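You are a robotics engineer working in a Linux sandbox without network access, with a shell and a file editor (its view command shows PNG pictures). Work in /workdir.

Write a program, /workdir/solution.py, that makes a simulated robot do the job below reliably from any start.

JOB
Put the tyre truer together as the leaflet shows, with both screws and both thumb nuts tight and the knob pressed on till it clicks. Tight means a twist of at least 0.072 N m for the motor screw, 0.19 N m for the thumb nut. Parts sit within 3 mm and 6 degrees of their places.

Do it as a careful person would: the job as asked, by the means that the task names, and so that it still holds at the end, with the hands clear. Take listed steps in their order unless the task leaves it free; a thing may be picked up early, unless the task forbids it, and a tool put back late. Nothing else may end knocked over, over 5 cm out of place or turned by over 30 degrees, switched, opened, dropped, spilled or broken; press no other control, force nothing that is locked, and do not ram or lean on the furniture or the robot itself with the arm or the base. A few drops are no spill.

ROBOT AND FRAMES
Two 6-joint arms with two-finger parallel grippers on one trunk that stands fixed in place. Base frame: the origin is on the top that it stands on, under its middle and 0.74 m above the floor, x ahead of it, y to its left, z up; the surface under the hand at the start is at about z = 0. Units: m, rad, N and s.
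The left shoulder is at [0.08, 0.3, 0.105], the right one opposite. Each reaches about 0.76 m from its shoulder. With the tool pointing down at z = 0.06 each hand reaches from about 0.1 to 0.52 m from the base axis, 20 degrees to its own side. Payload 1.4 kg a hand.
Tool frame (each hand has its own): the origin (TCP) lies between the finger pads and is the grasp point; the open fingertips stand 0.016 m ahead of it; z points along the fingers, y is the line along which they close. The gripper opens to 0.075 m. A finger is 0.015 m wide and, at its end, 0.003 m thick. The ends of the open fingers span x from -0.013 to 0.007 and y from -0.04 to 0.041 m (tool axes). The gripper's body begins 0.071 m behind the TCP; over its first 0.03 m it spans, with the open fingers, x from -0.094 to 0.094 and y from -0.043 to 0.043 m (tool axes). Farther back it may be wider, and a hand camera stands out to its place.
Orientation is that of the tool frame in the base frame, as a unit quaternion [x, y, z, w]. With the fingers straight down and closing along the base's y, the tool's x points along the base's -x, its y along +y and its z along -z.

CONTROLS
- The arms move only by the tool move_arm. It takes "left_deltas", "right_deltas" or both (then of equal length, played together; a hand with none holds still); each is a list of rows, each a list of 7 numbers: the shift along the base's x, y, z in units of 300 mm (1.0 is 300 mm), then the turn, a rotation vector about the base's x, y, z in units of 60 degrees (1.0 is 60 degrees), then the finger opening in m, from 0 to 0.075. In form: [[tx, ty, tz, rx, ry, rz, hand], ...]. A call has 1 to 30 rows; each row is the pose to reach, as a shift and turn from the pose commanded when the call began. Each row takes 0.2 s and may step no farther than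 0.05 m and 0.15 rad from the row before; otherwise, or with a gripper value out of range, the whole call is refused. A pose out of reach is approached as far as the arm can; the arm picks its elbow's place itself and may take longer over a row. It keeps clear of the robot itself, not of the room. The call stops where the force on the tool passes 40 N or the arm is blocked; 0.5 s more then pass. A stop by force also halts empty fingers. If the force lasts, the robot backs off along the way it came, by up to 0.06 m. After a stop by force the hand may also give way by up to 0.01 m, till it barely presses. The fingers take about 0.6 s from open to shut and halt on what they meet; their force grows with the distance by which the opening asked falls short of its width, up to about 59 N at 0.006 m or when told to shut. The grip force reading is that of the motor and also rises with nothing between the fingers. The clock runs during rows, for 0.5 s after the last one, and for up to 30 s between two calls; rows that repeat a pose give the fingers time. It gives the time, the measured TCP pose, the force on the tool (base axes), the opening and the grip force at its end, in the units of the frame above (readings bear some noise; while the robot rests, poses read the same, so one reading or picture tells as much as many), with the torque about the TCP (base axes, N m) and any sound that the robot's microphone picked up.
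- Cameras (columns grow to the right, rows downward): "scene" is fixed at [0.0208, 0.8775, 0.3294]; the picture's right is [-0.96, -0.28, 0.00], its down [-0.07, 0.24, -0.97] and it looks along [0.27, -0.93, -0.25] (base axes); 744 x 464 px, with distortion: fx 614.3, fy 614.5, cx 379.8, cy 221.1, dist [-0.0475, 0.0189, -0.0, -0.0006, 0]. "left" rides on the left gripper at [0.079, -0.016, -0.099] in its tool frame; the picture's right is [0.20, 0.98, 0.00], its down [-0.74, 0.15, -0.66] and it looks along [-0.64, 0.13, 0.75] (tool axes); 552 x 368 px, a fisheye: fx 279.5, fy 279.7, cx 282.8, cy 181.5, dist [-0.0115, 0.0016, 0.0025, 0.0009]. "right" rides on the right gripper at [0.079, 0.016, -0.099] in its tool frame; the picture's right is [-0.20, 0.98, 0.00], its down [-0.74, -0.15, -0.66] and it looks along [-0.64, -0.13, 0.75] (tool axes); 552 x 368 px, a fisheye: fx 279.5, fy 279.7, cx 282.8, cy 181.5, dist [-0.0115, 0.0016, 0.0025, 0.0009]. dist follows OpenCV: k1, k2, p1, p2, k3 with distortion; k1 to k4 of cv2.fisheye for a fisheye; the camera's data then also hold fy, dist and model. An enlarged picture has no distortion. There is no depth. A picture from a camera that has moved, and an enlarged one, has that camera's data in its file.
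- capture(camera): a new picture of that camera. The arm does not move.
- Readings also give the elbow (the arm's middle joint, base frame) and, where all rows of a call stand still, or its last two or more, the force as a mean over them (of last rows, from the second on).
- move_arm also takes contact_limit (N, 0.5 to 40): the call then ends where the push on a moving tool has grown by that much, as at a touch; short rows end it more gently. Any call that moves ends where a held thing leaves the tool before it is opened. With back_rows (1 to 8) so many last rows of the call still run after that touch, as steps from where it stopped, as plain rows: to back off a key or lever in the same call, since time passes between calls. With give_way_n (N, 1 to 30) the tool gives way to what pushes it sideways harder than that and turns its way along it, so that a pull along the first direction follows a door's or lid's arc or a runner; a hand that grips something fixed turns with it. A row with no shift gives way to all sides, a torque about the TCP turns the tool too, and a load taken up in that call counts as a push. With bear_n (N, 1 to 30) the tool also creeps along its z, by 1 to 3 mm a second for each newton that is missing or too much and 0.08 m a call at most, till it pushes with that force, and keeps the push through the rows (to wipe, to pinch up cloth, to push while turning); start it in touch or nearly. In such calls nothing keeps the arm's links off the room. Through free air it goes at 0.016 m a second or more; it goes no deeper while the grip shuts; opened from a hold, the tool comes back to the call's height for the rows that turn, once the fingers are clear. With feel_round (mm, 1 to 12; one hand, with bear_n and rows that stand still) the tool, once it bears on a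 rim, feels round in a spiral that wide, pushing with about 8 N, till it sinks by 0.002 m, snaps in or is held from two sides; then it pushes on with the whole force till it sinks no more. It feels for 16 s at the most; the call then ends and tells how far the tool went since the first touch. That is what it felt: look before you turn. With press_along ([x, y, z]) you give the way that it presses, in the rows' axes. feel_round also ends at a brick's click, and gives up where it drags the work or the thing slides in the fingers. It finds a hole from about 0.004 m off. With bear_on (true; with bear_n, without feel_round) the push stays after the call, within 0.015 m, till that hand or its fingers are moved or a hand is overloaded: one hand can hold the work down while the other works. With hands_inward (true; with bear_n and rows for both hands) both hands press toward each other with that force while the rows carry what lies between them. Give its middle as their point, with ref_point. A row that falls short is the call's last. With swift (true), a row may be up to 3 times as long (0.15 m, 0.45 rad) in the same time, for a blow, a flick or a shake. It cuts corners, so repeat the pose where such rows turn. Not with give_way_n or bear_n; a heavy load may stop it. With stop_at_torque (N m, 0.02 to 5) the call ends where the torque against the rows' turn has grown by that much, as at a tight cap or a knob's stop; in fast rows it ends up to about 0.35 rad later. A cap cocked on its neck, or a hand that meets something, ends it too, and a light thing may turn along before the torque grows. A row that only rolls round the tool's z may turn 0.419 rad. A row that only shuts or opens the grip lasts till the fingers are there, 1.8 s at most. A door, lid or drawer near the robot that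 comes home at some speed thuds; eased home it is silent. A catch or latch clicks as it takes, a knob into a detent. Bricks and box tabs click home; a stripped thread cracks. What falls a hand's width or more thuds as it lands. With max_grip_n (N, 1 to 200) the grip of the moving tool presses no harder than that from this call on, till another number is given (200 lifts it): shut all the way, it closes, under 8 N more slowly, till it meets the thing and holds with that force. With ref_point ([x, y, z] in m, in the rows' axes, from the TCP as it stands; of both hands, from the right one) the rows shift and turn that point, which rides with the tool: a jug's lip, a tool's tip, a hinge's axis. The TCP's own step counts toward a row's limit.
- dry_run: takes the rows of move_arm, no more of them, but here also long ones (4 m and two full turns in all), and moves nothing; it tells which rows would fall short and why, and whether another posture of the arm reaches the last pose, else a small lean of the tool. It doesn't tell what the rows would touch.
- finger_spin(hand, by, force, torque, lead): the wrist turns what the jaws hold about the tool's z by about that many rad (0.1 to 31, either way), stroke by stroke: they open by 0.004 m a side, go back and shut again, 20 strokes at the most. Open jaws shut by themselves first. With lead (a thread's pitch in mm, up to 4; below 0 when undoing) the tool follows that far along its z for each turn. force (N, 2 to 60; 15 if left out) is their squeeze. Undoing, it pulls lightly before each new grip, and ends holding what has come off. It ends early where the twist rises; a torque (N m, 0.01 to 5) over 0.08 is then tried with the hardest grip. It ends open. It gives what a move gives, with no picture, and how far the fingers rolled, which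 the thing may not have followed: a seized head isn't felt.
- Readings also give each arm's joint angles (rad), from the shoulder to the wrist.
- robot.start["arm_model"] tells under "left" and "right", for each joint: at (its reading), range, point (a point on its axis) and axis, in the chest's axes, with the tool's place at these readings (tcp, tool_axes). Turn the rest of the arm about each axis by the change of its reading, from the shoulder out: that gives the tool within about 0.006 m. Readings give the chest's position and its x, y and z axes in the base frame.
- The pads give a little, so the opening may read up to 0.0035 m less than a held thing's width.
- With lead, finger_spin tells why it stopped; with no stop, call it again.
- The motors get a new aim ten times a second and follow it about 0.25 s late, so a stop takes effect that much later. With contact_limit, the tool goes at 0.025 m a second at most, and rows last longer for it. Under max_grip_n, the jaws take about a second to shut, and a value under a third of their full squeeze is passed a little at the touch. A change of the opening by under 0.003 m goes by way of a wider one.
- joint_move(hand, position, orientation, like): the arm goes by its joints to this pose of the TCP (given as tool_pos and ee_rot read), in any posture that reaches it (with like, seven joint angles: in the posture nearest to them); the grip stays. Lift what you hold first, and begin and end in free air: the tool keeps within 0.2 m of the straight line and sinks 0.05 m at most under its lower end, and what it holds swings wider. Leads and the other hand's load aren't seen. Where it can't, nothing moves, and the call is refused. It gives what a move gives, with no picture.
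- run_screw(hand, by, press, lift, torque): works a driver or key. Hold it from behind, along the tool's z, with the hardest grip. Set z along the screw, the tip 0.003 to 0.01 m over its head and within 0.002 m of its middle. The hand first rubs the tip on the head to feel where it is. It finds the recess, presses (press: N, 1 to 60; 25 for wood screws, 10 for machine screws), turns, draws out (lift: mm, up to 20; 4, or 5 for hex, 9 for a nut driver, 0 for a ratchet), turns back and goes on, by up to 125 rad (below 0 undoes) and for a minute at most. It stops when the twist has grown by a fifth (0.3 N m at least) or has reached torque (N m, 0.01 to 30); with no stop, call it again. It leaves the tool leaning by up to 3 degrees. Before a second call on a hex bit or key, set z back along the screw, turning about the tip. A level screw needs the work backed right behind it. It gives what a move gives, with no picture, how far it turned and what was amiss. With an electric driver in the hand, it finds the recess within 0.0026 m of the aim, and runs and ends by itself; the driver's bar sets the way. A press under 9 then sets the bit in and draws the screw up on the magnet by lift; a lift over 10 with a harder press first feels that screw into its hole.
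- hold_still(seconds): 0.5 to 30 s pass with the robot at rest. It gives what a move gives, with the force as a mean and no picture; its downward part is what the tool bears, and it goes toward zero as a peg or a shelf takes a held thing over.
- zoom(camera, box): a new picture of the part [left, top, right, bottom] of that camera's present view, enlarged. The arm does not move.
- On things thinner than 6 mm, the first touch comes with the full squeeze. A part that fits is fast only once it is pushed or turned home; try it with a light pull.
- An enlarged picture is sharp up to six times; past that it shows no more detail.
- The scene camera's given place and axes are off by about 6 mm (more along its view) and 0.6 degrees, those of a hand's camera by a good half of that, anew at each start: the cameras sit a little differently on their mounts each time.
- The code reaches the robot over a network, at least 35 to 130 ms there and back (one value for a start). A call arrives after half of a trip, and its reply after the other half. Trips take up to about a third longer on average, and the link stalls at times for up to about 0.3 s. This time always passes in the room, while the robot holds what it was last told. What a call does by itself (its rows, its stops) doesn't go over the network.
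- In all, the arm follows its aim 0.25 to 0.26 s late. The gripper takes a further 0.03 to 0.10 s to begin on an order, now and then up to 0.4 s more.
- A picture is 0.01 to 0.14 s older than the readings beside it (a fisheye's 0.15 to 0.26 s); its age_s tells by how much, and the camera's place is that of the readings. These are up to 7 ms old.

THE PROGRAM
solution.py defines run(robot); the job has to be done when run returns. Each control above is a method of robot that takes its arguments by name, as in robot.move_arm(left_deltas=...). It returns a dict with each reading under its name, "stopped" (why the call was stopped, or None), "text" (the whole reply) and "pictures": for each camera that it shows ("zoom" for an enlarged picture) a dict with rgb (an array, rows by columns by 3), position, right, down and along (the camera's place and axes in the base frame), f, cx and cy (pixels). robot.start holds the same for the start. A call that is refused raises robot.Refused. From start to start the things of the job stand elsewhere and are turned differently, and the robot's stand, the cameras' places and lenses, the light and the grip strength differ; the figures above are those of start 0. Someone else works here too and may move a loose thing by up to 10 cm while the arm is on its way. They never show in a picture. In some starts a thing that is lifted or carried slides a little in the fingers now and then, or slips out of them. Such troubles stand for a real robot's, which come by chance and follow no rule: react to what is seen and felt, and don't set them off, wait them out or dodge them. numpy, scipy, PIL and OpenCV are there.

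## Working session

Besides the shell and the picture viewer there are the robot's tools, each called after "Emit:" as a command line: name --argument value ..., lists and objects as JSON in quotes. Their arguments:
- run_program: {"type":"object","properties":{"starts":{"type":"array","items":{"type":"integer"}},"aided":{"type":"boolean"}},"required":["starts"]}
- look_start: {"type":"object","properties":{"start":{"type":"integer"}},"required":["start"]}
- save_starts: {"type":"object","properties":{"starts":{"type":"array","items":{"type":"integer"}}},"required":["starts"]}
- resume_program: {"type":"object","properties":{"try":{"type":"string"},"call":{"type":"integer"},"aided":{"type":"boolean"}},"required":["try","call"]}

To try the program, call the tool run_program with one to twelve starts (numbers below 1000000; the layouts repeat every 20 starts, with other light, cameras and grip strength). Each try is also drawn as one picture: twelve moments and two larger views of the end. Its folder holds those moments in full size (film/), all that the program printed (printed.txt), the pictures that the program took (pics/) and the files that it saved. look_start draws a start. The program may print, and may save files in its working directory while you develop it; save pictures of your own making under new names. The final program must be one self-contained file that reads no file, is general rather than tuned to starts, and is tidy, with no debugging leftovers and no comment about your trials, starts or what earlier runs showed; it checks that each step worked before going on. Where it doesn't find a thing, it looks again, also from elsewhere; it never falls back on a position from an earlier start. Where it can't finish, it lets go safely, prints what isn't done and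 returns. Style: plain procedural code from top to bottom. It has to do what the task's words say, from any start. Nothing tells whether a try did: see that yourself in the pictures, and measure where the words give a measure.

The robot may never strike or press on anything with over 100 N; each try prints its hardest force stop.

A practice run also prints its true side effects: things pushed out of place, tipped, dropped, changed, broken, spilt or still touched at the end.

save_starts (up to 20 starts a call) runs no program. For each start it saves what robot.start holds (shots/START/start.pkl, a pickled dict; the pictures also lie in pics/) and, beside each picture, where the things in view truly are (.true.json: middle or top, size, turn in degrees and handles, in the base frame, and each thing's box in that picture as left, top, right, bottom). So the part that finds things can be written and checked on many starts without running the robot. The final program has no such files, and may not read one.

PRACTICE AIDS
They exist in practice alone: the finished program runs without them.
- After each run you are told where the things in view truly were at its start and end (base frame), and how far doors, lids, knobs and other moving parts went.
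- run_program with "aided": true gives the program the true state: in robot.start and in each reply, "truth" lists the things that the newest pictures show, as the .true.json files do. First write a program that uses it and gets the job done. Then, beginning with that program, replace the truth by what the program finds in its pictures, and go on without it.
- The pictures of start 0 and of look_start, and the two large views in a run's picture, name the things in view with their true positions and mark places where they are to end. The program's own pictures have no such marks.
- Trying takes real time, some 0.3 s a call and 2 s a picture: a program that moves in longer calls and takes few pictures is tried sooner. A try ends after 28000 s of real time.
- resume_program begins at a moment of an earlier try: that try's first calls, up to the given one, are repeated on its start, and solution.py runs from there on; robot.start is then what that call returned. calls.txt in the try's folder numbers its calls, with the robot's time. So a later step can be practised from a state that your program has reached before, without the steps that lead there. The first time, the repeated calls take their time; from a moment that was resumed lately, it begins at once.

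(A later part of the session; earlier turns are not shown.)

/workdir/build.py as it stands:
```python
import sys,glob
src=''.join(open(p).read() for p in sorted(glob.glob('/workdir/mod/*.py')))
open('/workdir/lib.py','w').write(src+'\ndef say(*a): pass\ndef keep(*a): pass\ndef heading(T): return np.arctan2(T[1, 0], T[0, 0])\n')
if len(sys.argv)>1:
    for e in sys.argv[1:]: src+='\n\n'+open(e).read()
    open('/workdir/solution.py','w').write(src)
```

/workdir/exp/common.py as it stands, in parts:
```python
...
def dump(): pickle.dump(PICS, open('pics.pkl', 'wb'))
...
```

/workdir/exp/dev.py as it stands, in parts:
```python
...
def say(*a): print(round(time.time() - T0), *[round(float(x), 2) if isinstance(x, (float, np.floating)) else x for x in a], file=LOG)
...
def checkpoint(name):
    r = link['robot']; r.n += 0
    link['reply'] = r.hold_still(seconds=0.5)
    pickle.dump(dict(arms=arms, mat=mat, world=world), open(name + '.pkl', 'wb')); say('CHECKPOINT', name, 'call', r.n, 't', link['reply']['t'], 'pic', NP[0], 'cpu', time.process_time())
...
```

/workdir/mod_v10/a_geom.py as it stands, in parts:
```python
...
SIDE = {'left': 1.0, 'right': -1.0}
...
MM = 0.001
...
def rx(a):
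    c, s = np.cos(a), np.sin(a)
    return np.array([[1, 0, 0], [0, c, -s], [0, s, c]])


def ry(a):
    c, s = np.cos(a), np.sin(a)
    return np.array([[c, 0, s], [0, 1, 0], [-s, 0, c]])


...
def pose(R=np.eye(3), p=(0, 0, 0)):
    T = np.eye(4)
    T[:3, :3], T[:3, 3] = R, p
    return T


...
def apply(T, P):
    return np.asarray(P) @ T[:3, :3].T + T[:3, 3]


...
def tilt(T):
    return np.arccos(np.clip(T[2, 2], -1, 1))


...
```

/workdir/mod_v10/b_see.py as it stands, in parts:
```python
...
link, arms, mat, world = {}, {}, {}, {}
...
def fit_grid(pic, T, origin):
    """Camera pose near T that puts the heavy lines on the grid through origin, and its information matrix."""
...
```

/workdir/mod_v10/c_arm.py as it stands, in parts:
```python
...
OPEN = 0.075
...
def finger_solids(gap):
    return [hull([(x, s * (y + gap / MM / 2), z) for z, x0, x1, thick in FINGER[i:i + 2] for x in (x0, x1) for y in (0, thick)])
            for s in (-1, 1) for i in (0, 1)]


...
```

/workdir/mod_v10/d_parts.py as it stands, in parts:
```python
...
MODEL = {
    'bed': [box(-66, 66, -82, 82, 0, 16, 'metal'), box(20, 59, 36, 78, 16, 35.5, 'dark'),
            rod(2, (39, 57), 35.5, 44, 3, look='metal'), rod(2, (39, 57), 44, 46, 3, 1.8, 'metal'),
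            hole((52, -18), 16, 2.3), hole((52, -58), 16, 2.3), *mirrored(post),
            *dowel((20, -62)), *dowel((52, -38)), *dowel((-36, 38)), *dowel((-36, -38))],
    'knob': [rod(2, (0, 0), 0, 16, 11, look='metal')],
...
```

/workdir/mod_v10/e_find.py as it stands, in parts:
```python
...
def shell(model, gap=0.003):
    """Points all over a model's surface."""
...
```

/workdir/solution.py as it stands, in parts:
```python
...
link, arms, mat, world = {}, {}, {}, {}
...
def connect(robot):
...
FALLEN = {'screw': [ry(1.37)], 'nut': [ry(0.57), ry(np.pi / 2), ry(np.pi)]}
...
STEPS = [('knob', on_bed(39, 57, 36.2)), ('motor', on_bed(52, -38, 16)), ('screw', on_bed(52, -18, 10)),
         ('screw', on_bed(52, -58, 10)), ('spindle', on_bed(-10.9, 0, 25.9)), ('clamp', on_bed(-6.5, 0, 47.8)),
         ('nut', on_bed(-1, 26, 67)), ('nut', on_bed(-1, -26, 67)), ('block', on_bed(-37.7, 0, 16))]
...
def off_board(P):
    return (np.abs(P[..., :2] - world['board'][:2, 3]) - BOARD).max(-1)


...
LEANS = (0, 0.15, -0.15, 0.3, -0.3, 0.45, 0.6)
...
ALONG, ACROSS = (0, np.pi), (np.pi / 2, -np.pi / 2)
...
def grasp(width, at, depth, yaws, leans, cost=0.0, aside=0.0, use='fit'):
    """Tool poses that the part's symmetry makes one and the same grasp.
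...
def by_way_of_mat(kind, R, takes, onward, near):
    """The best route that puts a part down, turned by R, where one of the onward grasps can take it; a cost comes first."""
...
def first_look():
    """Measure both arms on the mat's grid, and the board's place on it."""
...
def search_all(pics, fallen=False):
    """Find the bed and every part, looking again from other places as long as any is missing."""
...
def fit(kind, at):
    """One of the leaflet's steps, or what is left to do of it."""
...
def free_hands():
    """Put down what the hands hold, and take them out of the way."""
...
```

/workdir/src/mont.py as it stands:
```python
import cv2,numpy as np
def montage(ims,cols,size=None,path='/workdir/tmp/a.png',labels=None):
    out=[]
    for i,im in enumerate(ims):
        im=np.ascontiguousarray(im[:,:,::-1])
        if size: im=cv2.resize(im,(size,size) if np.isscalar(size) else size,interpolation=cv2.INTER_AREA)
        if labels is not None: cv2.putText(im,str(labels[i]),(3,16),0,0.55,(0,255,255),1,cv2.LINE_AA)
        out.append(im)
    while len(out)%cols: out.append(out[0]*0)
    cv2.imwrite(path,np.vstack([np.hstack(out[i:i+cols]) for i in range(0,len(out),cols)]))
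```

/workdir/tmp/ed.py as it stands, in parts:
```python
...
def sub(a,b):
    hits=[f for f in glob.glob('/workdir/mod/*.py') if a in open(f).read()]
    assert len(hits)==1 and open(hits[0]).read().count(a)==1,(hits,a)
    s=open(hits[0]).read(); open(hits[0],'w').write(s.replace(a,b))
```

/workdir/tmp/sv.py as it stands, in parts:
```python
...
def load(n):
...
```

View /workdir/tmp/a.png

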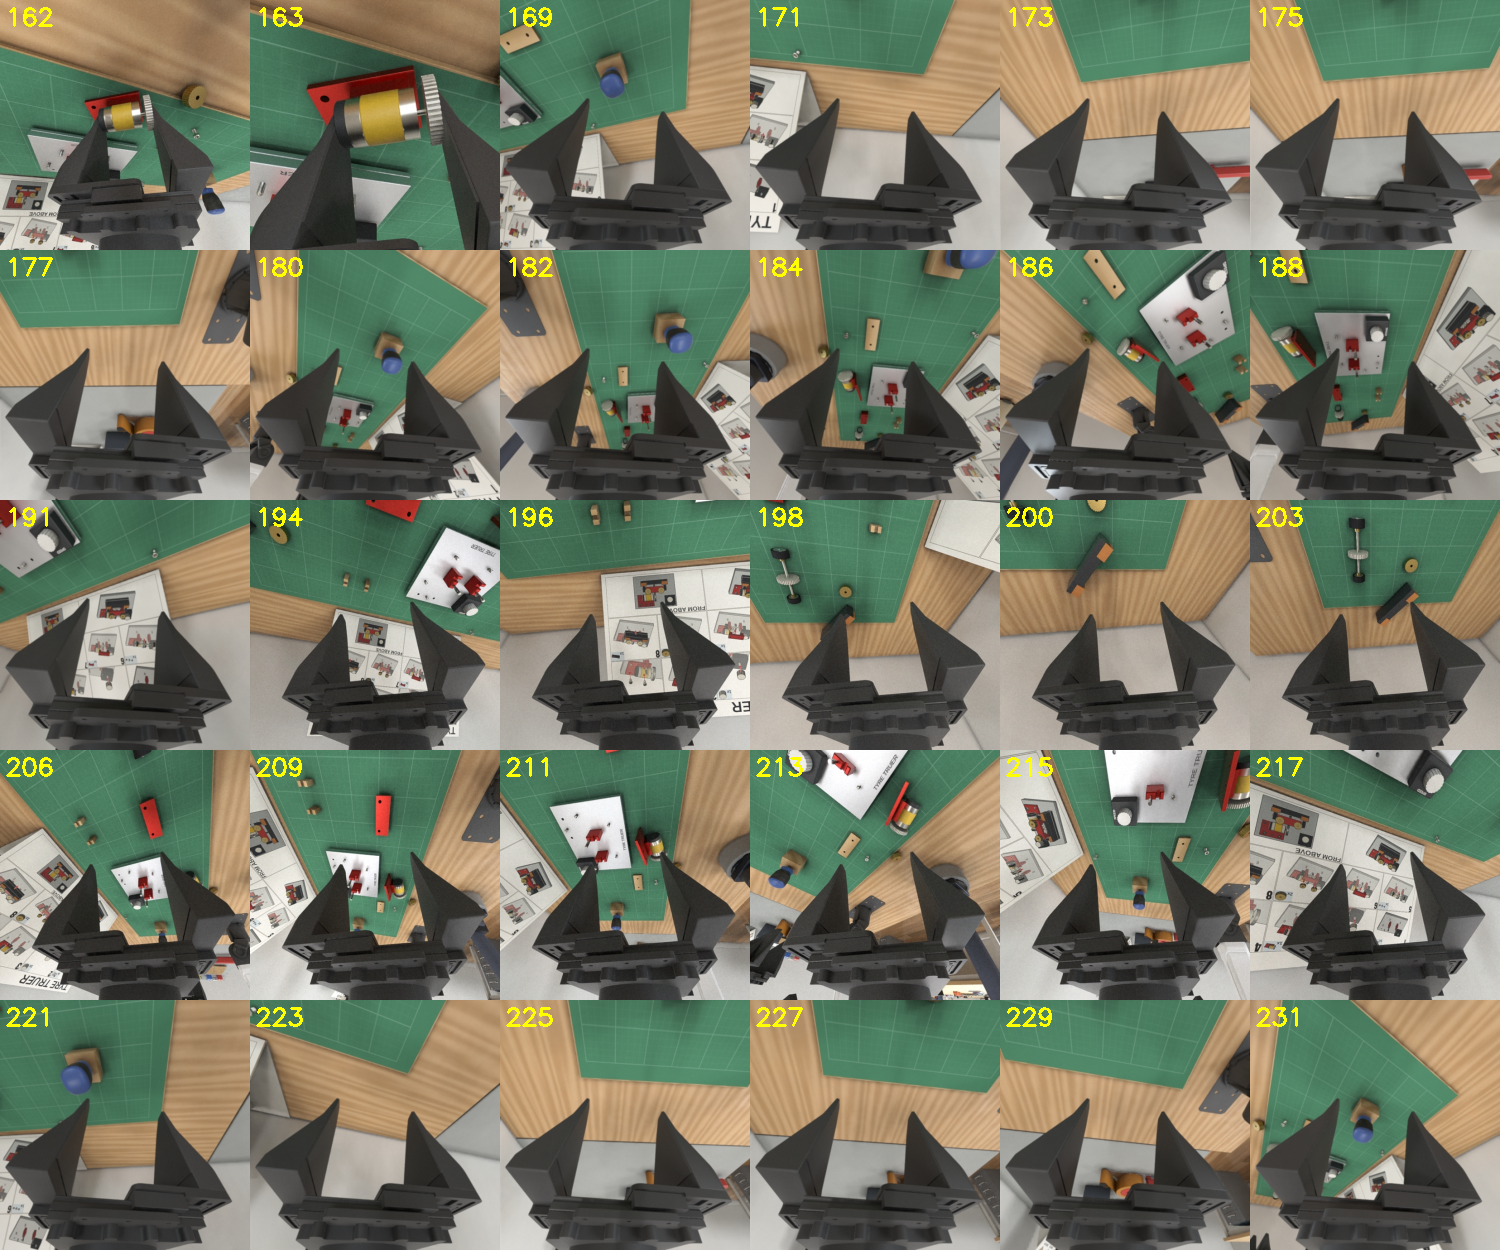

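```bash
cd /workdir && sed -n 876,1068p solution.py; sed -n 1430,1508p solution.py; cat tmp/sv.py; grep -h "slipped" runs/0[3-5]*/printed.txt runs/0{33,36,39,40,41,42}*/log.txt | grep -o "the [a-z]* slipped" | sort | uniq -c
```

```text
def scene(without=None):
    """Everything that is known to stand about, as models with their poses."""
    m = mat['errors'][-3:]
    fixed = [(FEET, pose(rz(m[2]), [m[0], m[1], 0])), (FIXTURES, world['board']), (assembly(), world['bed'])]
    loose = [(MODEL[part['kind']], part['pose']) for part in world['loose'] if part is not without]
    return [(model, O) for model, O in fixed + loose if O is not None]


def standing(model, R):
    """The model turned by R, with its middle over the origin and its lowest point at z = 0."""
    P = span(model) @ R.T
    return pose(R, -np.r_[(P.min(0) + P.max(0))[:2] / 2, P[:, 2].min()])


def template(model, rest):
    """Spots on the top of a resting model and round it, the look of each, and their spacing."""
    P = apply(rest, span(model))
    cell = np.sqrt(np.prod(np.ptp(P[:, :2], axis=0)) / 110)
    half = (P[:, :2].max(0) / cell).astype(int) + 4
    spots = (np.stack(np.indices(2 * half + 1), -1) - half).reshape(-1, 2) * cell
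    eye = np.array([0, 0, 3.0])
    D = np.c_[spots, np.zeros(len(spots))] - eye
    depth = np.array([entry(s, apply(inv(rest), eye), D @ rest[:3, :3], -0.3 * MM) for s in model])
    hit = np.isfinite(depth.min(0))
    top = eye + D[hit] * depth.min(0)[hit, None]
    looks = [model[i]['look'] for i in depth.argmin(0)[hit]]
    apart = norm(spots[:, None] - top[:, :2])
    ring = np.nonzero(np.abs(apart.min(1) - 1.5 * MM - 1.5 * cell) < 0.5 * cell)[0]
    P = np.vstack([top, np.c_[spots[ring], top[apart[ring].argmin(1), 2]]])
    return P, np.array([SHADES.index(look if look in LOOKS else 'other') for look in looks + ['mat'] * len(ring)]), cell


def view_weight(pic, P):
    """How well the picture shows these places from above."""
    v = pic['T'][:3, 3] - P
    steep = v[..., 2] / norm(v)
    shown = inside(pic, project(pic, apply(inv(pic['T']), P)), 0) & (steep > 0.45)
    return shown * steep ** 3 * np.minimum(pic['f'] / norm(v) / 1200, 2)


def agreement(views, P, table, R, places):
    """Mean credit of the spots P, turned by R, at each of many places."""
    total, seen = np.zeros(len(places)), np.full(len(places), 0.05 * len(P))
    for pic, shade in views:
        w = view_weight(pic, places)
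        k = np.nonzero(w)[0]
        if len(k):
            C = inv(pic['T']).astype(np.float32)
            Q = apply(C, places[k]).astype(np.float32)[:, None] + (P @ (C[:3, :3] @ R).T).astype(np.float32)
            scale = np.float32(pic['f']) / np.maximum(Q[..., 2], np.float32(MM))
            u, v = [np.clip(Q[..., i] * scale + np.float32(c + 0.5), 0, shade.shape[1 - i] - 1).astype(np.int32)
                    for i, c in enumerate((pic['cx'], pic['cy']))]
            found = shade[v, u]
            total[k] += w[k] * table[np.arange(len(P)), found].sum(1)
            shown = (found != SHADES.index('covered')).mean(1)
            seen[k] += w[k] * len(P) * np.sqrt(shown)
    return total / seen


def uncovered(pics, others):
    """The pictures' shades, without the things that are known already."""
    views = [(pic, shades(pic).copy()) for pic in pics]
    for pic, shade in views:
        for model, O in others:
            paint(shade, pic, model, O, SHADES.index('covered'), 0.002)
    return views


def lattice(low, high, step):
    return np.stack(np.meshgrid(*[np.arange(a, b + 1e-9, step) for a, b in zip(low, high)]), -1).reshape(-1, 2)


def guesses(model, rest, views, low, high, count):
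    """The likeliest poses of a model that rests in this way within an area."""
    P, looks, cell = template(model, rest)
    table, step = CREDIT[looks], max(cell, 0.002)
    is_round = all(s['kind'] == 'hole' or (s['kind'] == 'rod' and s['axis'] == 2) for s in model) and abs(rest[2, 2]) > 0.9
    places = lattice(low, high, step)
    places = np.c_[places, ground(places)]
    middle = P[norm(P[:, :2]).argmin()][None]
    places = places[agreement(views, middle, np.where(CREDIT[:1] > 0, -1, CREDIT[:1] < 0), np.eye(3), places) > 0.2]
    yaws = np.zeros(1) if is_round else np.arange(30) * np.pi / 15
    if not len(places):
        return []
    score, found = np.array([agreement(views, P[::2], table[::2], rz(yaw), places) for yaw in yaws]), []
    while len(found) < count and score.max() > 0.05:
        i, k = np.unravel_index(score.argmax(), score.shape)
        score[np.ix_(np.cos(yaws - yaws[i]) > 0.5, norm(places - places[k]) < 4 * step)] = -1
        near = lattice(places[k, :2] - step, places[k, :2] + step, step / 3)
        near, turns = np.c_[near, ground(near)], yaws[i] + (yaws[:1] if is_round else np.linspace(-0.15, 0.15, 7))
        fine = np.array([agreement(views, P, table, rz(yaw), near) for yaw in turns])
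        i, k = np.unravel_index(fine.argmax(), fine.shape)
        found.append((fine.max(), pose(rz(turns[i]), near[k]) @ rest))
    return found


def shell(model, gap=0.003):
    """Points all over a model's surface."""
    P = []
    for solid in [s for s in model if s['kind'] in ('box', 'rod')]:
        C = corners(solid)
        if solid['kind'] == 'box':
            steps = [np.linspace(a, b, int((b - a) / gap) + 2) for a, b in zip(solid['lo'], solid['hi'])]
            Q = np.stack(np.meshgrid(*steps), -1).reshape(-1, 3)
            P.append(Q[distance(solid, Q) > -1e-6])
        else:
            P += [C[:16] + u * (C[16:] - C[:16]) for u in np.linspace(0, 1, int(np.ptp(solid['a']) / gap) + 2)]
            P += [(end + end.mean(0)) / 2 for end in (C[:16], C[16:])]
    return np.vstack(P)


def grounded(model, O):
    """The pose moved up or down until the model touches the ground."""
    P = apply(O, shell(model))
    return shifted(O, UP * (ground(P) - P[:, 2]).max())


def obstacles(others):
    """The solids of these things, and the bounds of each in the outer axes."""
    solids = [(solid, inv(O), apply(O, corners(solid))) for model, O in others for solid in model if len(corners(solid))]
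    return [s[:2] for s in solids], np.array([s[2].min(0) for s in solids]), np.array([s[2].max(0) for s in solids])


def room(P, near, most=0.02):
    """The least distance from the points to the obstacles, where that is under most."""
    solids, low, high = near
    apart = np.maximum(low - P.max(0), P.min(0) - high).max(1)
    for i in np.argsort(apart):
        if apart[i] < most:
            most = min(most, distance(solids[i][0], apply(solids[i][1], P)).min())
    return most


def lies_flat(kind, O, others):
    """Whether nothing can be holding the part aslant: no board's edge and no other thing."""
    P = apply(O, shell(MODEL[kind]))
    edge = off_board(P)
    return kind != 'spindle' and (edge.max() < -0.002 or edge.min() > 0.002) and room(P, obstacles(others)) > 0.003


def best_views(pics, p, count):
    """Copies of the pictures that show a place best."""
    def worth(pic):
        u, v = np.clip(project(pic, apply(inv(pic['T']), p)), 0, np.array(pic['rgb'].shape[1::-1]) - 1).astype(int)
        return view_weight(pic, p) * (shades(pic)[v, u] != SHADES.index('covered'))
    return [dict(pic) for pic in sorted(pics, key=worth)[::-1][:count] if worth(pic) > 0]


def untwisted(kind, O, like):
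    """A round part's pose, turned about its own axis to lie nearest to another."""
    if kind not in ROUND:
        return O
    axis = O[:3, :3] @ ROUND[kind][1]
    return swung(O, apply(O, ROUND[kind][0]), axis * (offset(like, O)[3:] @ axis))


def refit_bed(pics, O, others):
    """The bed's pose from its edges where it is only roughly known, and the share of them that fit."""
    tries = [nudge(O, np.r_[d, 0, 0, 0, a])
             for d in lattice([-0.015] * 2, [0.015] * 2, 0.0015) for a in np.linspace(-0.1, 0.1, 11)]
    O = search_edges(pics, assembly(), tries, others, 3 * MM, 1.5)
    return fit_edges(pics, assembly(), O, [0.004, 0.004, 0, 0, 0, 0.05], np.geomspace(3, 0.4, 9), others, 2 * MM)


def refit(kind, pics, O, others, either_way=True):
    """A lying part's pose from its edges, and the share of them that fit."""
    if kind == 'bed':
        return refit_bed(pics, O, others)
    model = MODEL[kind]
    gap = np.ptp(span(model), axis=0).max() / 40
    reaches, spread = np.geomspace(1.5 + 2.5 * gap / MM, 0.5, 15 if gap > MM else 6), [0.004, 0.004, 0, 0, 0, 0.15]
    if gap < MM:
        O = search_edges(pics, model, [shifted(O, [*d, 0]) for d in lattice([-0.004] * 2, [0.004] * 2, 0.0004)], others, gap, 0.3)
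        reaches, spread[5] = reaches[2:], spread[5] * (abs(O[2, 2]) < 0.7)
    starts = [O, swung(O, apply(O, UP * REVERSIBLE[kind]), UP * np.pi)] if either_way and kind in REVERSIBLE else [O]
    if not lies_flat(kind, O, others):
        spread, middle = [0.004, 0.004, 0.002, 0.1, 0.1, spread[5]], apply(O, span(model).mean(0))
        leans = np.arange(0, 0.75 if gap < MM else 0.3, 0.14) if abs(off_board(middle)) < 20 * gap and tilt(O) < 0.03 else [0]
        starts = [grounded(model, swung(T, middle, [0, -a, 0])) if a else T for T in starts for a in leans]
    found, share = max((fit_edges(pics, model, T, spread, reaches, others, gap) for T in starts), key=lambda fit: fit[1])
    return untwisted(kind, found, O), share


def find(kind, R, pics, low, high, others):
    """The pose of a part that rests as R turns it within an area, and how sure that is."""
    model, views, best = model_of(kind), uncovered(pics, others), (None, 0.0)
    found = guesses(model, standing(model, R), views, low, high, 4)
    for score, O in [g for g in found if g[0] > max(found, key=lambda g: g[0])[0] - 0.15]:
        O, share = refit(kind, best_views(pics, apply(O, span(model).mean(0)), 4), O, others)
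        if room(apply(O, shell(model)), obstacles(others)) > -0.003:
            best = max(best, (O, (score + share) / 2), key=lambda b: b[1])
    return best

def tour(hand, views, z, measure_tips=False):
    """Wide pictures from a row of places."""
    pics, tips = [], []
    for i, (x, y, yaw) in enumerate(views):
        try:
            travel(hand, leaning(hand, x, y, z, yaw), OPEN, z - 0.02)
        except Trouble:
            continue
        pics.append(fix(hand))
        if measure_tips and i % 3 == 0:
            tips.append(fingertip_offset(hand))
    if tips:
        arms[hand]['mount'] = shifted(arms[hand]['mount'], -np.median(tips, 0))
        solve_errors()
    park(hand)
    if sum(pic['fixed'] for pic in pics) < 3:
        raise Trouble('the mat was not found')
    return [pic for pic in pics if pic['fixed']]


def first_look():
    """Measure both arms on the mat's grid, and the board's place on it."""
    for hand in SIDE:
        glide(hand, [command(hand, T) for T in column(hand, tool_pose(hand), 0.16)])
    left = tour('left', VIEWS, 0.17, True)
    world['board'] = pose(p=[*board_centre(left), MAT_Z])
    right = tour('right', VIEWS, 0.17, True)
    slip = np.r_[board_centre(left) - board_centre(right), 0]
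    for pic in right:
        pic['T'] = shifted(pic['T'], slip)
    for taken in mat['fixes']:
        taken['camera'] = shifted(taken['camera'], slip * (taken['hand'] == 'right'))
    for _ in range(3):
        solve_errors()
    return left + right


def work_area():
    x, y = world['board'][:2, 3]
    return np.array([0.06, max(y - 0.45, -0.6)]), np.array([x + 0.17, min(y + 0.45, 0.6)])


def spot_things(pics, least, fallen):
    """Add to the world what the pictures show of the things that are not known yet; True once all are.

    From afar a nut that lies upside down passes for an upright one; the close-up before it is taken tells them apart.
    """
    if world['bed'] is None:
        O, sure = find('bed', np.eye(3), pics, *work_area(), scene())
        if sure < least - 0.08:
            return False
        world['bed'] = O
    for kind in COUNT:
        while missing(kind):
            O, sure = max((find(kind, R, pics, *work_area(), scene()) for R in rests(kind)[:3 if fallen else 1]),
                          key=lambda found: found[1])
            if sure < least:
                break
            world['loose'].append(dict(kind=kind, pose=O))
    return not any(map(missing, COUNT))


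def missing(kind):
    return COUNT[kind] - sum(part['kind'] == kind for part in world['loose']) - sum(k == kind for k, _ in world['fitted'])


def search_all(pics, fallen=False):
    """Find the bed and every part, looking again from other places as long as any is missing."""
    for shift in ((0.02, 0.04, 0.2), (-0.03, -0.03, -0.2)):
        if spot_things(pics, SURE, fallen) or spot_things(pics, SURE, True):
            return
        for hand in SIDE:
            use(hand)
            pics = pics[-33:] + tour(hand, np.array(VIEWS) + shift, 0.15)
    spot_things(pics, SURE - 0.1, True)
    if world['bed'] is None:
        raise Trouble('the bed was not found')


import sys;sys.path.insert(0,'/workdir');sys.path.insert(0,'/workdir/src')
from lib import *
import lib,pickle,json,time
from mont import montage
np.set_printoptions(precision=2, suppress=True, linewidth=200)
def load(n):
    L=pickle.load(open(f'/workdir/data/sv/{n}.pkl','rb'));s=pickle.load(open(f'/workdir/data/sv/state{n}.pkl','rb'))
    arms.update(s['arms']);mat.update(s['mat'])
    for h in SIDE:
        d=np.median([t[0] for t in arms[h]['tips']],0);arms[h]['mount']=shifted(arms[h]['mount'],-d)
    F=finger_solids(OPEN)
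    for p in L:
        p['fingers']=F
    world.update(board=pose(p=[*board_centre(L),MAT_Z]),bed=None,fitted=[],loose=[])
    return L
NAMES = {'truer motor': 'motor', 'wheel spindle': 'spindle', 'spindle clamp': 'clamp', 'abrasive block': 'block', 'motor screw': 'screw', 'thumb nut': 'nut', 'speed knob': 'knob', 'truer bed': 'bed','stubby screwdriver':'driver'}
def truth(n):
    T=json.load(open(f'/workdir/shots/{n}/pics/000_scene.true.json'))['things']
    b=np.array([t for t in T if t['name']=='truer work board'][0]['centre'][:2])
    sh=world['board'][:2,3]-b
    out=[]
    for t in T:
        if t['name'] in NAMES:
            k=NAMES[t['name']];R=rz(np.radians(t['yaw']+(90 if k=='bed' else 0)));c=np.array(t['centre'][:2]+[t['foot_top_z'][0]])+np.r_[sh,0]
            out.append((k,pose(R,c+R@{'motor':[0.0046,0.0188,0],'block':[0,-0.002,0]}.get(k,[0,0,0])),t['tilt']))
    return out,b+sh,sh
PAL=np.array([(0,140,60),(200,160,110),(230,230,230),(40,40,40),(140,130,0),(255,255,0),(255,120,0),(220,0,0),(255,0,255),(0,0,160)],np.uint8)
def crop(p,c,r,fits=(),size=300):
    q=apply(inv(p['T']),c);uv=project(p,q);s=size/(2*r*p['f']/q[2]);o=uv-size/2/s
    im=cv2.warpAffine(p['rgb'],np.array([[s,0,-s*o[0]],[0,s,-s*o[1]]],float),(size,size),flags=cv2.INTER_CUBIC)
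    for m,O in fits:
        P,_=seen_edges(p,m,O,(),r/25)
        for u in (project(p,apply(inv(p['T'])@O,P))-o)*s:cv2.circle(im,(int(u[0]),int(u[1])),1,(0,255,255),-1)
    return im
      7 the block slipped
      5 the clamp slipped
      1 the knob slipped
      6 the motor slipped
      9 the nut slipped
```

```bash
cd /workdir && sed -n 120,148p solution.py; sed -n 236,310p solution.py; cat exp/r2.py | head -30
```

```text
        return None
    a1 = np.arctan2(r, z) - np.arctan2(fore * np.sqrt(1 - c * c), upper + fore * c)
    a2 = np.arccos(c) - np.arctan2(0.245, 0.06)
    return np.array([a0, a1, a2, pitch - a1 - a2, -np.arcsin(np.clip(M[1, 2], -1, 1)), np.arctan2(M[1, 0], M[1, 1])])


def hand_pose(p, yaw=0.0, lean=0.0, toward=0.0):
    """Fingers down at p, then tipped by lean so that they point along the bearing toward."""
    return pose(rz(toward) @ ry(-lean) @ rz(yaw - toward) @ FLIP, p)


def outward(hand, T):
    """The level direction from the shoulder to a pose."""
    d = (T[:3, 3] - shoulder(hand)) * [1, 1, 0]
    return d / norm(d)


def sideways(hand, T):
    x, y, _ = outward(hand, T)
    return np.array([-y, x, 0])


# ---------------------------------------------------------------- pictures and the mat's grid

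GRID = 0.05

link, arms, mat, world = {}, {}, {}, {}



# ---------------------------------------------------------------- solids and their outlines (sizes in mm)

def box(x0, x1, y0, y1, z0, z1, look=''):
    return dict(kind='box', lo=np.array([x0, y0, z0]) * MM, hi=np.array([x1, y1, z1]) * MM, look=look)


def rod(axis, at, a0, a1, r0, r1=None, look=''):
    """A cylinder or cone along one of the axes."""
    return dict(kind='rod', axis=axis, c=np.insert(np.array(at, float), axis, 0) * MM, a=(a0 * MM, a1 * MM),
                r=(r0 * MM, (r0 if r1 is None else r1) * MM), look=look)


def hole(at, z, r, facing=1):
    return dict(kind='hole', c=np.array([*at, z]) * MM, r=r * MM, facing=facing, look='')


def line(a, b):
    return dict(kind='line', a=np.array(a) * MM, b=np.array(b) * MM, look='')


def hull(points):
    """A convex solid whose outline is not used."""
    points = np.array(points) * MM
    return dict(kind='hull', points=points, planes=np.unique(ConvexHull(points).equations.round(6), axis=0), look='')


def moved(model, T):
    """Boxes, rods and holes at an upright pose that is turned by whole quarters."""
    out = []
    for solid in map(dict, model):
        if solid['kind'] == 'box':
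            solid['lo'], solid['hi'] = np.sort(apply(T, [solid['lo'], solid['hi']]), 0)
        else:
            solid['c'] = apply(T, solid['c'])
        if solid['kind'] == 'rod':
            way = T[:3, solid['axis']]
            k = solid['axis'] = int(np.abs(way).argmax())
            solid['a'], solid['r'] = zip(*sorted(zip(np.array(solid['a']) * way[k] + solid['c'][k], solid['r'])))
            solid['c'][k] = 0
        out.append(solid)
    return out


def corners(solid):
    """Points that span a solid."""
    if solid['kind'] == 'box':
        return np.where(np.indices((2, 2, 2)).reshape(3, -1).T, solid['hi'], solid['lo'])
    if solid['kind'] == 'rod':
        E, k, t = np.eye(3), solid['axis'], np.arange(16)[:, None] * np.pi / 8
        ring = np.cos(t) * E[(k + 1) % 3] + np.sin(t) * E[(k + 2) % 3]
        return np.vstack([solid['c'] + a * E[k] + r * ring for a, r in zip(solid['a'], solid['r'])])
    return solid.get('points', np.zeros((0, 3)))


def span(model):
    return np.vstack([corners(solid) for solid in model])


def distance(solid, P):
    """How far points lie outside a solid."""
    if solid['kind'] == 'box':
        d = np.maximum(solid['lo'] - P, P - solid['hi'])
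    elif solid['kind'] == 'rod':
        k = solid['axis']
        d = np.c_[norm(np.delete(P - solid['c'], k, 1)) - max(solid['r']),
                  np.maximum(solid['a'][0] - P[:, k], P[:, k] - solid['a'][1])]
    elif solid['kind'] == 'hull':
        return (P @ solid['planes'][:, :3].T + solid['planes'][:, 3]).max(1)
    else:
        return np.full(len(P), np.inf)
    return norm(np.maximum(d, 0)) + np.minimum(d.max(1), 0)


def paint(img, pic, model, O, value, grow=0.0):
def fresh(robot, done):
    pics = {h: robot.capture(camera=h) for h in SIDE}
    robot.start = dict(robot.hold_still(seconds=0.5), pictures={h: pics[h]['pictures'][h] for h in SIDE})
    connect(robot)
    for h in SIDE: arms[h]['jaws'] = OPEN
    pics = first_look()
    world['fitted'] = list(STEPS[:done])
    search_all(pics, True)
    checkpoint('survey')

def main(robot):
    done = 3 if robot.start['t'] < 1000 else 7
    fresh(robot, done)
    kind, at = STEPS[done]
    try:
        for i in range(6):
            part = next(p for p in world['loose'] if p['kind'] == kind)
            carry(part, at)
            checkpoint(f'carry{i}')
            if world['placed']: break
    except Trouble as t:
        say('TROUBLE', t)
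    free_hands()
```

```bash
cd /workdir && python build.py && cat > tmp/m153.py <<'EOF'
from sv import *
import glob,os
s=pickle.load(open('/workdir/data/sv/state0.pkl','rb'));arms.update(s['arms']);mat.update(s['mat'])
# stable faces
for kind,com in (('motor',(-12,-25,19)),('block',(0,1,20)),('clamp',(0,0,12))):
    P=shell(MODEL[kind],0.002); H=ConvexHull(P); c=np.array(com)*MM; seen=[]
    for eq,tri in zip(H.equations,H.simplices):
        n=eq[:3]; q=c-n*(n@c+eq[3]); A=P[tri]
        w=np.linalg.lstsq(np.vstack([A.T,np.ones(3)*.03]),np.r_[q,.03],rcond=None)[0]
        if w.min()>-1e-6: print(kind,'up',-n,'height',-(n@c+eq[3])*1e3)
run='053_start153'
def rd(n,h):
    j=json.load(open(f'/workdir/runs/{run}/pics/{n}_zoom.json'));u,_,v=np.linalg.svd(np.array([j['right'],j['down'],j['along']]).T)
    return dict(rgb=cv2.imread(f'/workdir/runs/{run}/pics/{n}_zoom.png')[...,::-1].copy(),f=j['f'],cx=j['cx'],cy=j['cy'],T=pose(u@v,j['position']),hand=h,fingers=finger_solids(OPEN))
ims=[]
for n,h in ((184,'left'),(186,'left'),(188,'left'),(211,'right'),(213,'right'),(215,'right')):
    w=rd(n,h); f=fit_grid(w,w['T'],np.array([0.32,-0.075])); print(n,bool(f), w['T'][:3,3], f[0][:3,3] if f else None)
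EOF
cd tmp && python m153.py
```

```text
motor up [-0.87  0.   -0.5 ] height 30.966206020289366
motor up [ 0.94 -0.19  0.29] height 30.673965984410703
motor up [-0.09  1.   -0.02] height 19.707929489072466
motor up [-0.    0.98  0.2 ] height 19.77635235479369
motor up [-0.77  0.35 -0.53] height 31.99599921091753
motor up [ 0.85 -0.52 -0.1 ] height 32.63521404660472
motor up [-0.09 -0.72 -0.69] height 17.525842385029442
motor up [-0. -0.  1.] height 19.0
motor up [ 1.  0. -0.] height 29.299999999999997
motor up [-0.08  0.55 -0.83] height 23.303751927730023
motor up [-0.08  0.19 -0.98] height 22.908438677587963
block up [1. 0. 0.] height 54.0
block up [0. 0. 1.] height 20.0
block up [-0.  1. -0.] height 10.4
block up [ 0. -1.  0.] height 12.7
block up [-1.  0.  0.] height 54.0
block up [ 0. -0. -1.] height 18.3
block up [-0.    0.09 -1.  ] height 18.35208503107347
clamp up [0.   1.   0.04] height 12.485212854595094
clamp up [-0.97 -0.    0.24] height 33.94737351149477
clamp up [ 0.97 -0.    0.24] height 33.94737351149477
clamp up [ 0.   -1.    0.04] height 12.485212854595094
clamp up [-0. -0.  1.] height 12.0
clamp up [-0. -0.  1.] height 12.0
clamp up [-0. -0. -1.] height 6.700000000000001
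clamp up [-0. -0. -1.] height 6.700000000000001
184 True [0.23 0.2  0.26] [0.24 0.2  0.26]
186 True [0.27 0.08 0.27] [0.27 0.03 0.26]
188 True [0.33 0.1  0.26] [0.33 0.1  0.25]
211 True [ 0.24 -0.23  0.27] [ 0.23 -0.26  0.26]
213 True [ 0.29 -0.12  0.27] [ 0.27 -0.15  0.27]
215 True [ 0.34 -0.14  0.26] [ 0.33 -0.17  0.26]
```

```bash
cd /workdir/tmp && cat > e54.py <<'EOF'
from ed import sub
sub("FALLEN = {'screw': [ry(1.37)], 'nut':", "FALLEN = {'screw': [ry(1.37)], 'motor': [ry(0.04) @ rx(1.45)], 'nut':")
sub("""    + [grasp(28, (-12, -29, 26), 5, [yaw], [lean], 0.5) for yaw in ALONG for lean in LEANS],
""", """    + [grasp(28, (-12, -29, 26), 5, [yaw], [lean], 0.5) for yaw in ALONG for lean in LEANS]
    + [grasp(53.3, (-14.65, -29, 26), 5.6, [ACROSS[lean > 0]], [lean], 0, 0, 'raise') for lean in (0.75, 0.9, -0.65, -0.78)]
    + [grasp(53.3, (-14.65, -29, 26), 5.6, [ACROSS[1]], [lean], 0, 0, 'shift') for lean in (1.1, 1.3, 1.5)],
""")
sub("""# Tilts at which a fallen part may be put down when no hand can stand it up in one go.
HALFWAY = {'screw': (1.37,), 'nut': (0.57, np.pi / 2, 1.82)}""", """# How a fallen part may be put down when no hand can stand it up in one go.
HALFWAY = dict(FALLEN, nut=[ry(0.57), ry(np.pi / 2), ry(1.82)])""")
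sub("""        for angle in HALFWAY.get(kind, ()):
            if takes and best[0] == np.inf and tilt(O) - angle < 1.4:
                best = by_way_of_mat(kind, ry(angle), takes,""", """        for R in HALFWAY.get(kind, ()):
            if takes and best[0] == np.inf and tilt(O) - tilt(R) < 1.4:
                best = by_way_of_mat(kind, R, takes,""")
sub("""    \"\"\"Whether nothing can be holding the part aslant: no board's edge and no other thing.\"\"\"
    P = apply(O, shell(MODEL[kind]))
    edge = off_board(P)
    return kind != 'spindle' and (""", """    \"\"\"Whether the part can't be aslant: it doesn't rock, and no board's edge and no other thing holds it up.\"\"\"
    P = apply(O, shell(MODEL[kind]))
    edge, rocks = off_board(P), kind == 'spindle' or (kind == 'motor' and tilt(O) > 0.3)
    return not rocks and (""")
EOF
python e54.py && cd .. && sed -n '/^def tilt/,/^$/p' mod/a_geom.py && cat > exp/r5.py <<'EOF'
def fresh(robot, done):
    pics = {h: robot.capture(camera=h) for h in SIDE}
    robot.start = dict(robot.hold_still(seconds=0.5), pictures={h: pics[h]['pictures'][h] for h in SIDE})
    connect(robot)
    for h in SIDE: arms[h]['jaws'] = OPEN
    pics = first_look()
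    world['fitted'] = list(STEPS[:done])
    pickle.dump((pics, arms, mat, world), open('sv.pkl', 'wb'))
    search_all(pics, True)
    checkpoint('survey')

def main(robot):
    fresh(robot, 1)
    kind, at = STEPS[1]
    try:
        fit(kind, at)
    except Trouble as t:
        say('TROUBLE', t)
    free_hands()
EOF
python build.py && python build.py exp/dev.py exp/r5.py && python -m py_compile solution.py
```

```text
def tilt(T):
    return np.arccos(np.clip(T[2, 2], -1, 1))
```

Emit:
resume_program --try "053_start153" --call 124

```text
start 153: the program ran to its end; ended at 310 s after 76 calls; force stops 0; side effects: none; picture: runs/054_start153/film.png
truly, at the start (base frame, m): truer motor middle [0.217, 0.25, 0.027], turned 30.0 degrees; wheel spindle middle [0.25, -0.383, 0.021], turned -92.0 degrees; spindle clamp middle [0.259, -0.245, 0.016], turned -90.0 degrees; abrasive block middle [0.324, -0.492, 0.025], turned -129.0 degrees; motor screw middle [0.464, 0.111, 0.014], turned -5.0 degrees; thumb nut middle [0.347, -0.405, 0.013], turned 49.0 degrees; thumb nut middle [0.146, 0.028, 0.009], turned -41.0 degrees; speed knob middle [0.165, -0.148, 0.014], turned 84.0 degrees; stubby screwdriver middle [0.339, 0.221, 0.054], turned 76.0 degrees; truer bed middle [0.328, -0.075, 0.043], turned -90.0 degrees; truer work board middle [0.32, -0.075, 0.02], turned -90.0 degrees; truer leaflet middle [0.595, -0.101, 0.133], turned -91.0 degrees
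truly, at the end (base frame, m): truer motor middle [0.225, -0.053, 0.034], turned -71.0 degrees; wheel spindle middle [0.246, -0.383, 0.021], turned -92.0 degrees; spindle clamp middle [0.259, -0.245, 0.016], turned -89.0 degrees; abrasive block middle [0.324, -0.492, 0.025], turned -129.0 degrees; motor screw middle [0.464, 0.111, 0.014], turned -5.0 degrees; thumb nut middle [0.347, -0.405, 0.013], turned 49.0 degrees; thumb nut middle [0.146, 0.028, 0.009], turned -41.0 degrees; speed knob middle [0.367, -0.018, 0.05], turned 114.0 degrees; stubby screwdriver middle [0.339, 0.221, 0.054], turned 74.0 degrees; red tape gun middle [0.149, 0.742, 0.029], turned 2.0 degrees; truer bed middle [0.328, -0.075, 0.043], turned -90.0 degrees; truer work board middle [0.32, -0.075, 0.02], turned -90.0 degrees
```

```bash
cd /workdir; grep -v travel runs/054_start153/log.txt | cut -c1-200 | tail -40; ls runs/054_start153
```

```text
164 tips [[ 6.24 -0.39 -4.54]
 [ 6.26 -0.38 -4.56]
 [ 6.19 -0.41 -4.58]
 [ 6.25 -0.36 -4.34]]
208 tips [[ 0.59  0.83 -0.4 ]
 [ 0.6   0.84 -0.38]
 [ 0.65  0.81 -0.31]
 [ 0.56  0.83 -0.4 ]]
210 slip [-0.05  0.    0.  ]
215 found bed 0.75 [319.05 -71.5    6.  ]
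217 found motor 0.85 (array([201.51, -37.11,   5.79]), -60, 1)
218 found block 0.85 (array([ 314.03, -487.67,    6.03]), -129, 1)
218 found spindle 0.79 (array([ 237.47, -378.91,    6.52]), 88, 1)
220 found clamp 0.83 (array([ 250.25, -241.4 ,    6.  ]), -90, 0)
224 found nut 0.88 (array([ 338.08, -401.5 ,    6.  ]), 0, 0)
228 found nut 0.81 (array([140.75,  30.33,   3.5 ]), 171, 31)
230 found screw 0.81 (array([455.45, 114.34,   6.  ]), 0, 0)
232 found screw 0.8 (array([188.93,  79.77,   6.  ]), 0, 0)
242 CHECKPOINT survey call 62 t 286.0 pic 22 cpu 28.36
242 PLAN motor right 1 stage False t 286.0
249     look motor [  0.09   0.44   1.02  -7.   -13.77   1.33] 0.91 True
253     line up [ 1.16 -1.02 -2.34 -1.53 -4.7   4.29]
259     look motor [-0.18 -0.31 -0.36  1.16 -3.19 -0.74] 0.89 True
259     at grasp [-0.17  0.32 -0.81 -2.67  2.75  1.86]
262   gripped motor 52.5 54.6
266       in hand [ 0.01  0.3  -0.03 -2.19 -1.62 -1.83] 0.87
270 CUT stopped in row 14 (right hand): the held thing left the tool; the commanded pose is now the measured one {} aim [ 0.53  0.42 -0.17 -0.27 -0.05 -0.58] read [ 0.59  0.4  -0.3  -0.11 -0.05 -0.58]
270 GAP 0.0 [319.19 -79.03 141.  ]
270 TROUBLE the motor slipped in the fingers
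273 END t 310.1 cpu 31.41
calls.txt
film
film.png
log.txt
pics
pics.pkl
printed.txt
solution.py
survey.pkl
sv.pkl
```

```bash
cd /workdir && ls runs/054_start153/film; tail -8 runs/054_start153/calls.txt; sed -n '136,143p' runs/053_start153/calls.txt; python - <<'EOF'
import cv2,glob
f=sorted(glob.glob('/workdir/runs/054_start153/film/*'))
ims=[cv2.imread(x) for x in f[-3:]]
print([i.shape for i in ims])
EOF
```

```text
00_0s.png
01_22s.png
02_40s.png
03_60s.png
04_78s.png
05_107s.png
06_129s.png
07_157s.png
08_189s.png
09_221s.png
10_259s.png
11_310s.png
193 299.0 s zoom
194 299.2 s zoom
195 301.5 s move_arm
196 301.7 s zoom
197 301.8 s zoom
198 305.4 s move_arm
199 306.8 s move_arm
200 310.1 s move_arm
136 199.6 s move_arm
137 199.7 s zoom
138 199.9 s zoom
139 203.5 s move_arm
140 204.9 s move_arm
141 208.0 s move_arm
142 211.2 s move_arm
143 211.4 s zoom
[(400, 640, 3), (400, 640, 3), (400, 640, 3)]
```

View /workdir/runs/054_start153/film.png

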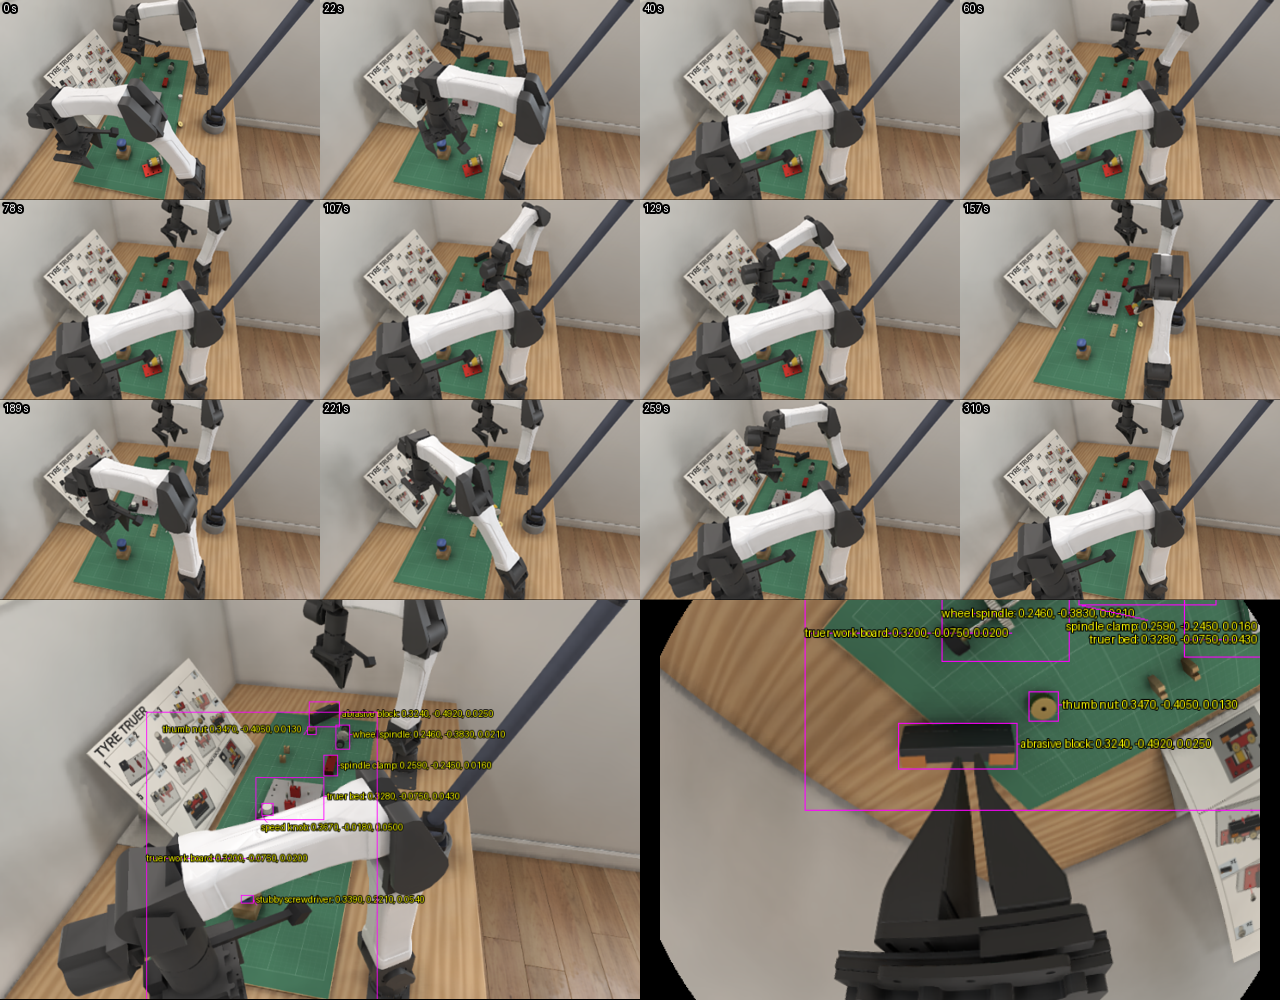

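```bash
cd /workdir && sed -i 's/        fit(kind, at)/        if missing("motor"): return\n        fit(kind, at)/; s/^    search_all(pics, True)/    spot_things(pics, SURE, True)/' exp/r5.py && python build.py exp/dev.py exp/r5.py && python -m py_compile solution.py
```

```text
(no output)
```

Emit:
resume_program --try "053_start153" --call 141

```text
start 153: the program ran to its end; ended at 360 s after 102 calls; force stops 0; side effects: none; picture: runs/055_start153/film.png
truly, at the start (base frame, m): truer motor middle [0.217, 0.25, 0.027], turned 30.0 degrees; wheel spindle middle [0.25, -0.383, 0.021], turned -92.0 degrees; spindle clamp middle [0.259, -0.245, 0.016], turned -90.0 degrees; abrasive block middle [0.324, -0.492, 0.025], turned -129.0 degrees; motor screw middle [0.464, 0.111, 0.014], turned -5.0 degrees; thumb nut middle [0.347, -0.405, 0.013], turned 49.0 degrees; thumb nut middle [0.146, 0.028, 0.009], turned -41.0 degrees; speed knob middle [0.165, -0.148, 0.014], turned 84.0 degrees; stubby screwdriver middle [0.339, 0.221, 0.054], turned 76.0 degrees; truer bed middle [0.328, -0.075, 0.043], turned -90.0 degrees; truer work board middle [0.32, -0.075, 0.02], turned -90.0 degrees; truer leaflet middle [0.595, -0.101, 0.133], turned -91.0 degrees
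truly, at the end (base frame, m): truer motor middle [0.361, -0.109, 0.043], turned -90.0 degrees; wheel spindle middle [0.23, -0.382, 0.021], turned -93.0 degrees; spindle clamp middle [0.259, -0.245, 0.016], turned -90.0 degrees; abrasive block middle [0.324, -0.492, 0.025], turned -129.0 degrees; motor screw middle [0.464, 0.111, 0.014], turned -5.0 degrees; thumb nut middle [0.347, -0.405, 0.013], turned 49.0 degrees; speed knob middle [0.367, -0.018, 0.05], turned 114.0 degrees; stubby screwdriver middle [0.338, 0.221, 0.054], turned 72.0 degrees; red tape gun middle [0.149, 0.742, 0.029], turned 2.0 degrees; truer bed middle [0.328, -0.075, 0.043], turned -90.0 degrees; truer work board middle [0.32, -0.075, 0.02], turned -90.0 degrees
```

```bash
cd /workdir; grep -v travel runs/055_start153/log.txt | cut -c1-200 | tail -n +9 | head -70
```

```text
137 slip [-0.05  0.    0.  ]
142 found bed 0.75 [318.67 -71.96   6.  ]
144 found motor 0.73 (array([ 281.38, -456.55,    6.  ]), -121, 0)
144 found block 0.85 (array([ 313.65, -488.23,    5.92]), -129, 1)
145 found spindle 0.76 (array([ 237.21, -379.34,    6.73]), -92, 0)
146 found clamp 0.83 (array([ 249.93, -241.74,    6.  ]), -90, 0)
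150 found nut 0.89 (array([ 337.76, -401.9 ,    6.  ]), 0, 0)
155 found nut 0.81 (array([140.53,  30.02,   3.8 ]), 159, 31)
157 found screw 0.81 (array([455.09, 114.  ,   6.  ]), 0, 0)
158 found screw 0.81 (array([188.58,  79.46,   6.  ]), 0, 0)
171 CHECKPOINT survey call 62 t 312.2 pic 22 cpu 27.83
171 PLAN motor right 1 stage False t 312.2
178     look motor [ 0.88 -0.51  0.    0.    0.    5.36] 0.79 True
182     line up [  2.56  -2.49  -3.29   0.07   8.88 -11.79]
187     look motor [-0.49  0.55  0.   -0.    0.   -0.29] 0.86 True
187     at grasp [-0.85  1.39 -0.38 -2.88  2.11 -2.31]
193     look motor [-0.29  0.01  0.    0.    0.    1.53] 0.88 True
193     at grasp [ 0.22 -0.64  0.09 -4.02 -2.45 -0.85]
195   gripped motor 52.5 54.8
199       in hand [ 0.05 -0.06 -0.34  5.75 -0.93  0.73] 0.82
211       slid? [ 0.88  0.07  4.97 -2.95  9.6   2.06] 0.52 0.81
211       in hand [0. 0. 0. 0. 0. 0.] 0.81
211       bed [0.09 0.3  0.35] 0.72
216     line up [ 2.45  0.15 -0.3  -3.24 -6.19  1.7 ]
221     line up [ 0.9   0.28 -0.53 -7.21  2.42 -1.01]
225     line up [-0.14 -0.54 -0.22  2.94  0.08  1.55]
229       in hand [-0.09 -0.01 -0.07  0.25 -4.04  0.18] 0.84
229       bed [-0.05 -0.2   0.77] 0.73
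236       in hand [0.14 0.01 0.06 0.02 1.47 0.02] 0.86
236       bed [-0.03  0.05  0.1 ] 0.72
236     try 0 [ 0.01 -0.36 -5.9  -2.53  3.9   1.8 ] aside 0.0 ray [ 0.7  -0.16 -0.7 ] F [-1.4 -1.   0.3]
243       in hand [-0.12 -0.01 -0.09 -0.65 -5.86  1.17] 0.82
243       bed [0.02 0.08 0.38] 0.74
243     pushed 0.0 0.53 F [ 0.  -0.9  0.5]
253       bed [ 0.07  0.02 -0.92] 0.75
253     over seat [-0.09 -0.17  0.32  1.26 10.02  0.7 ] 0.78
256 END t 360.4 cpu 32.19
```

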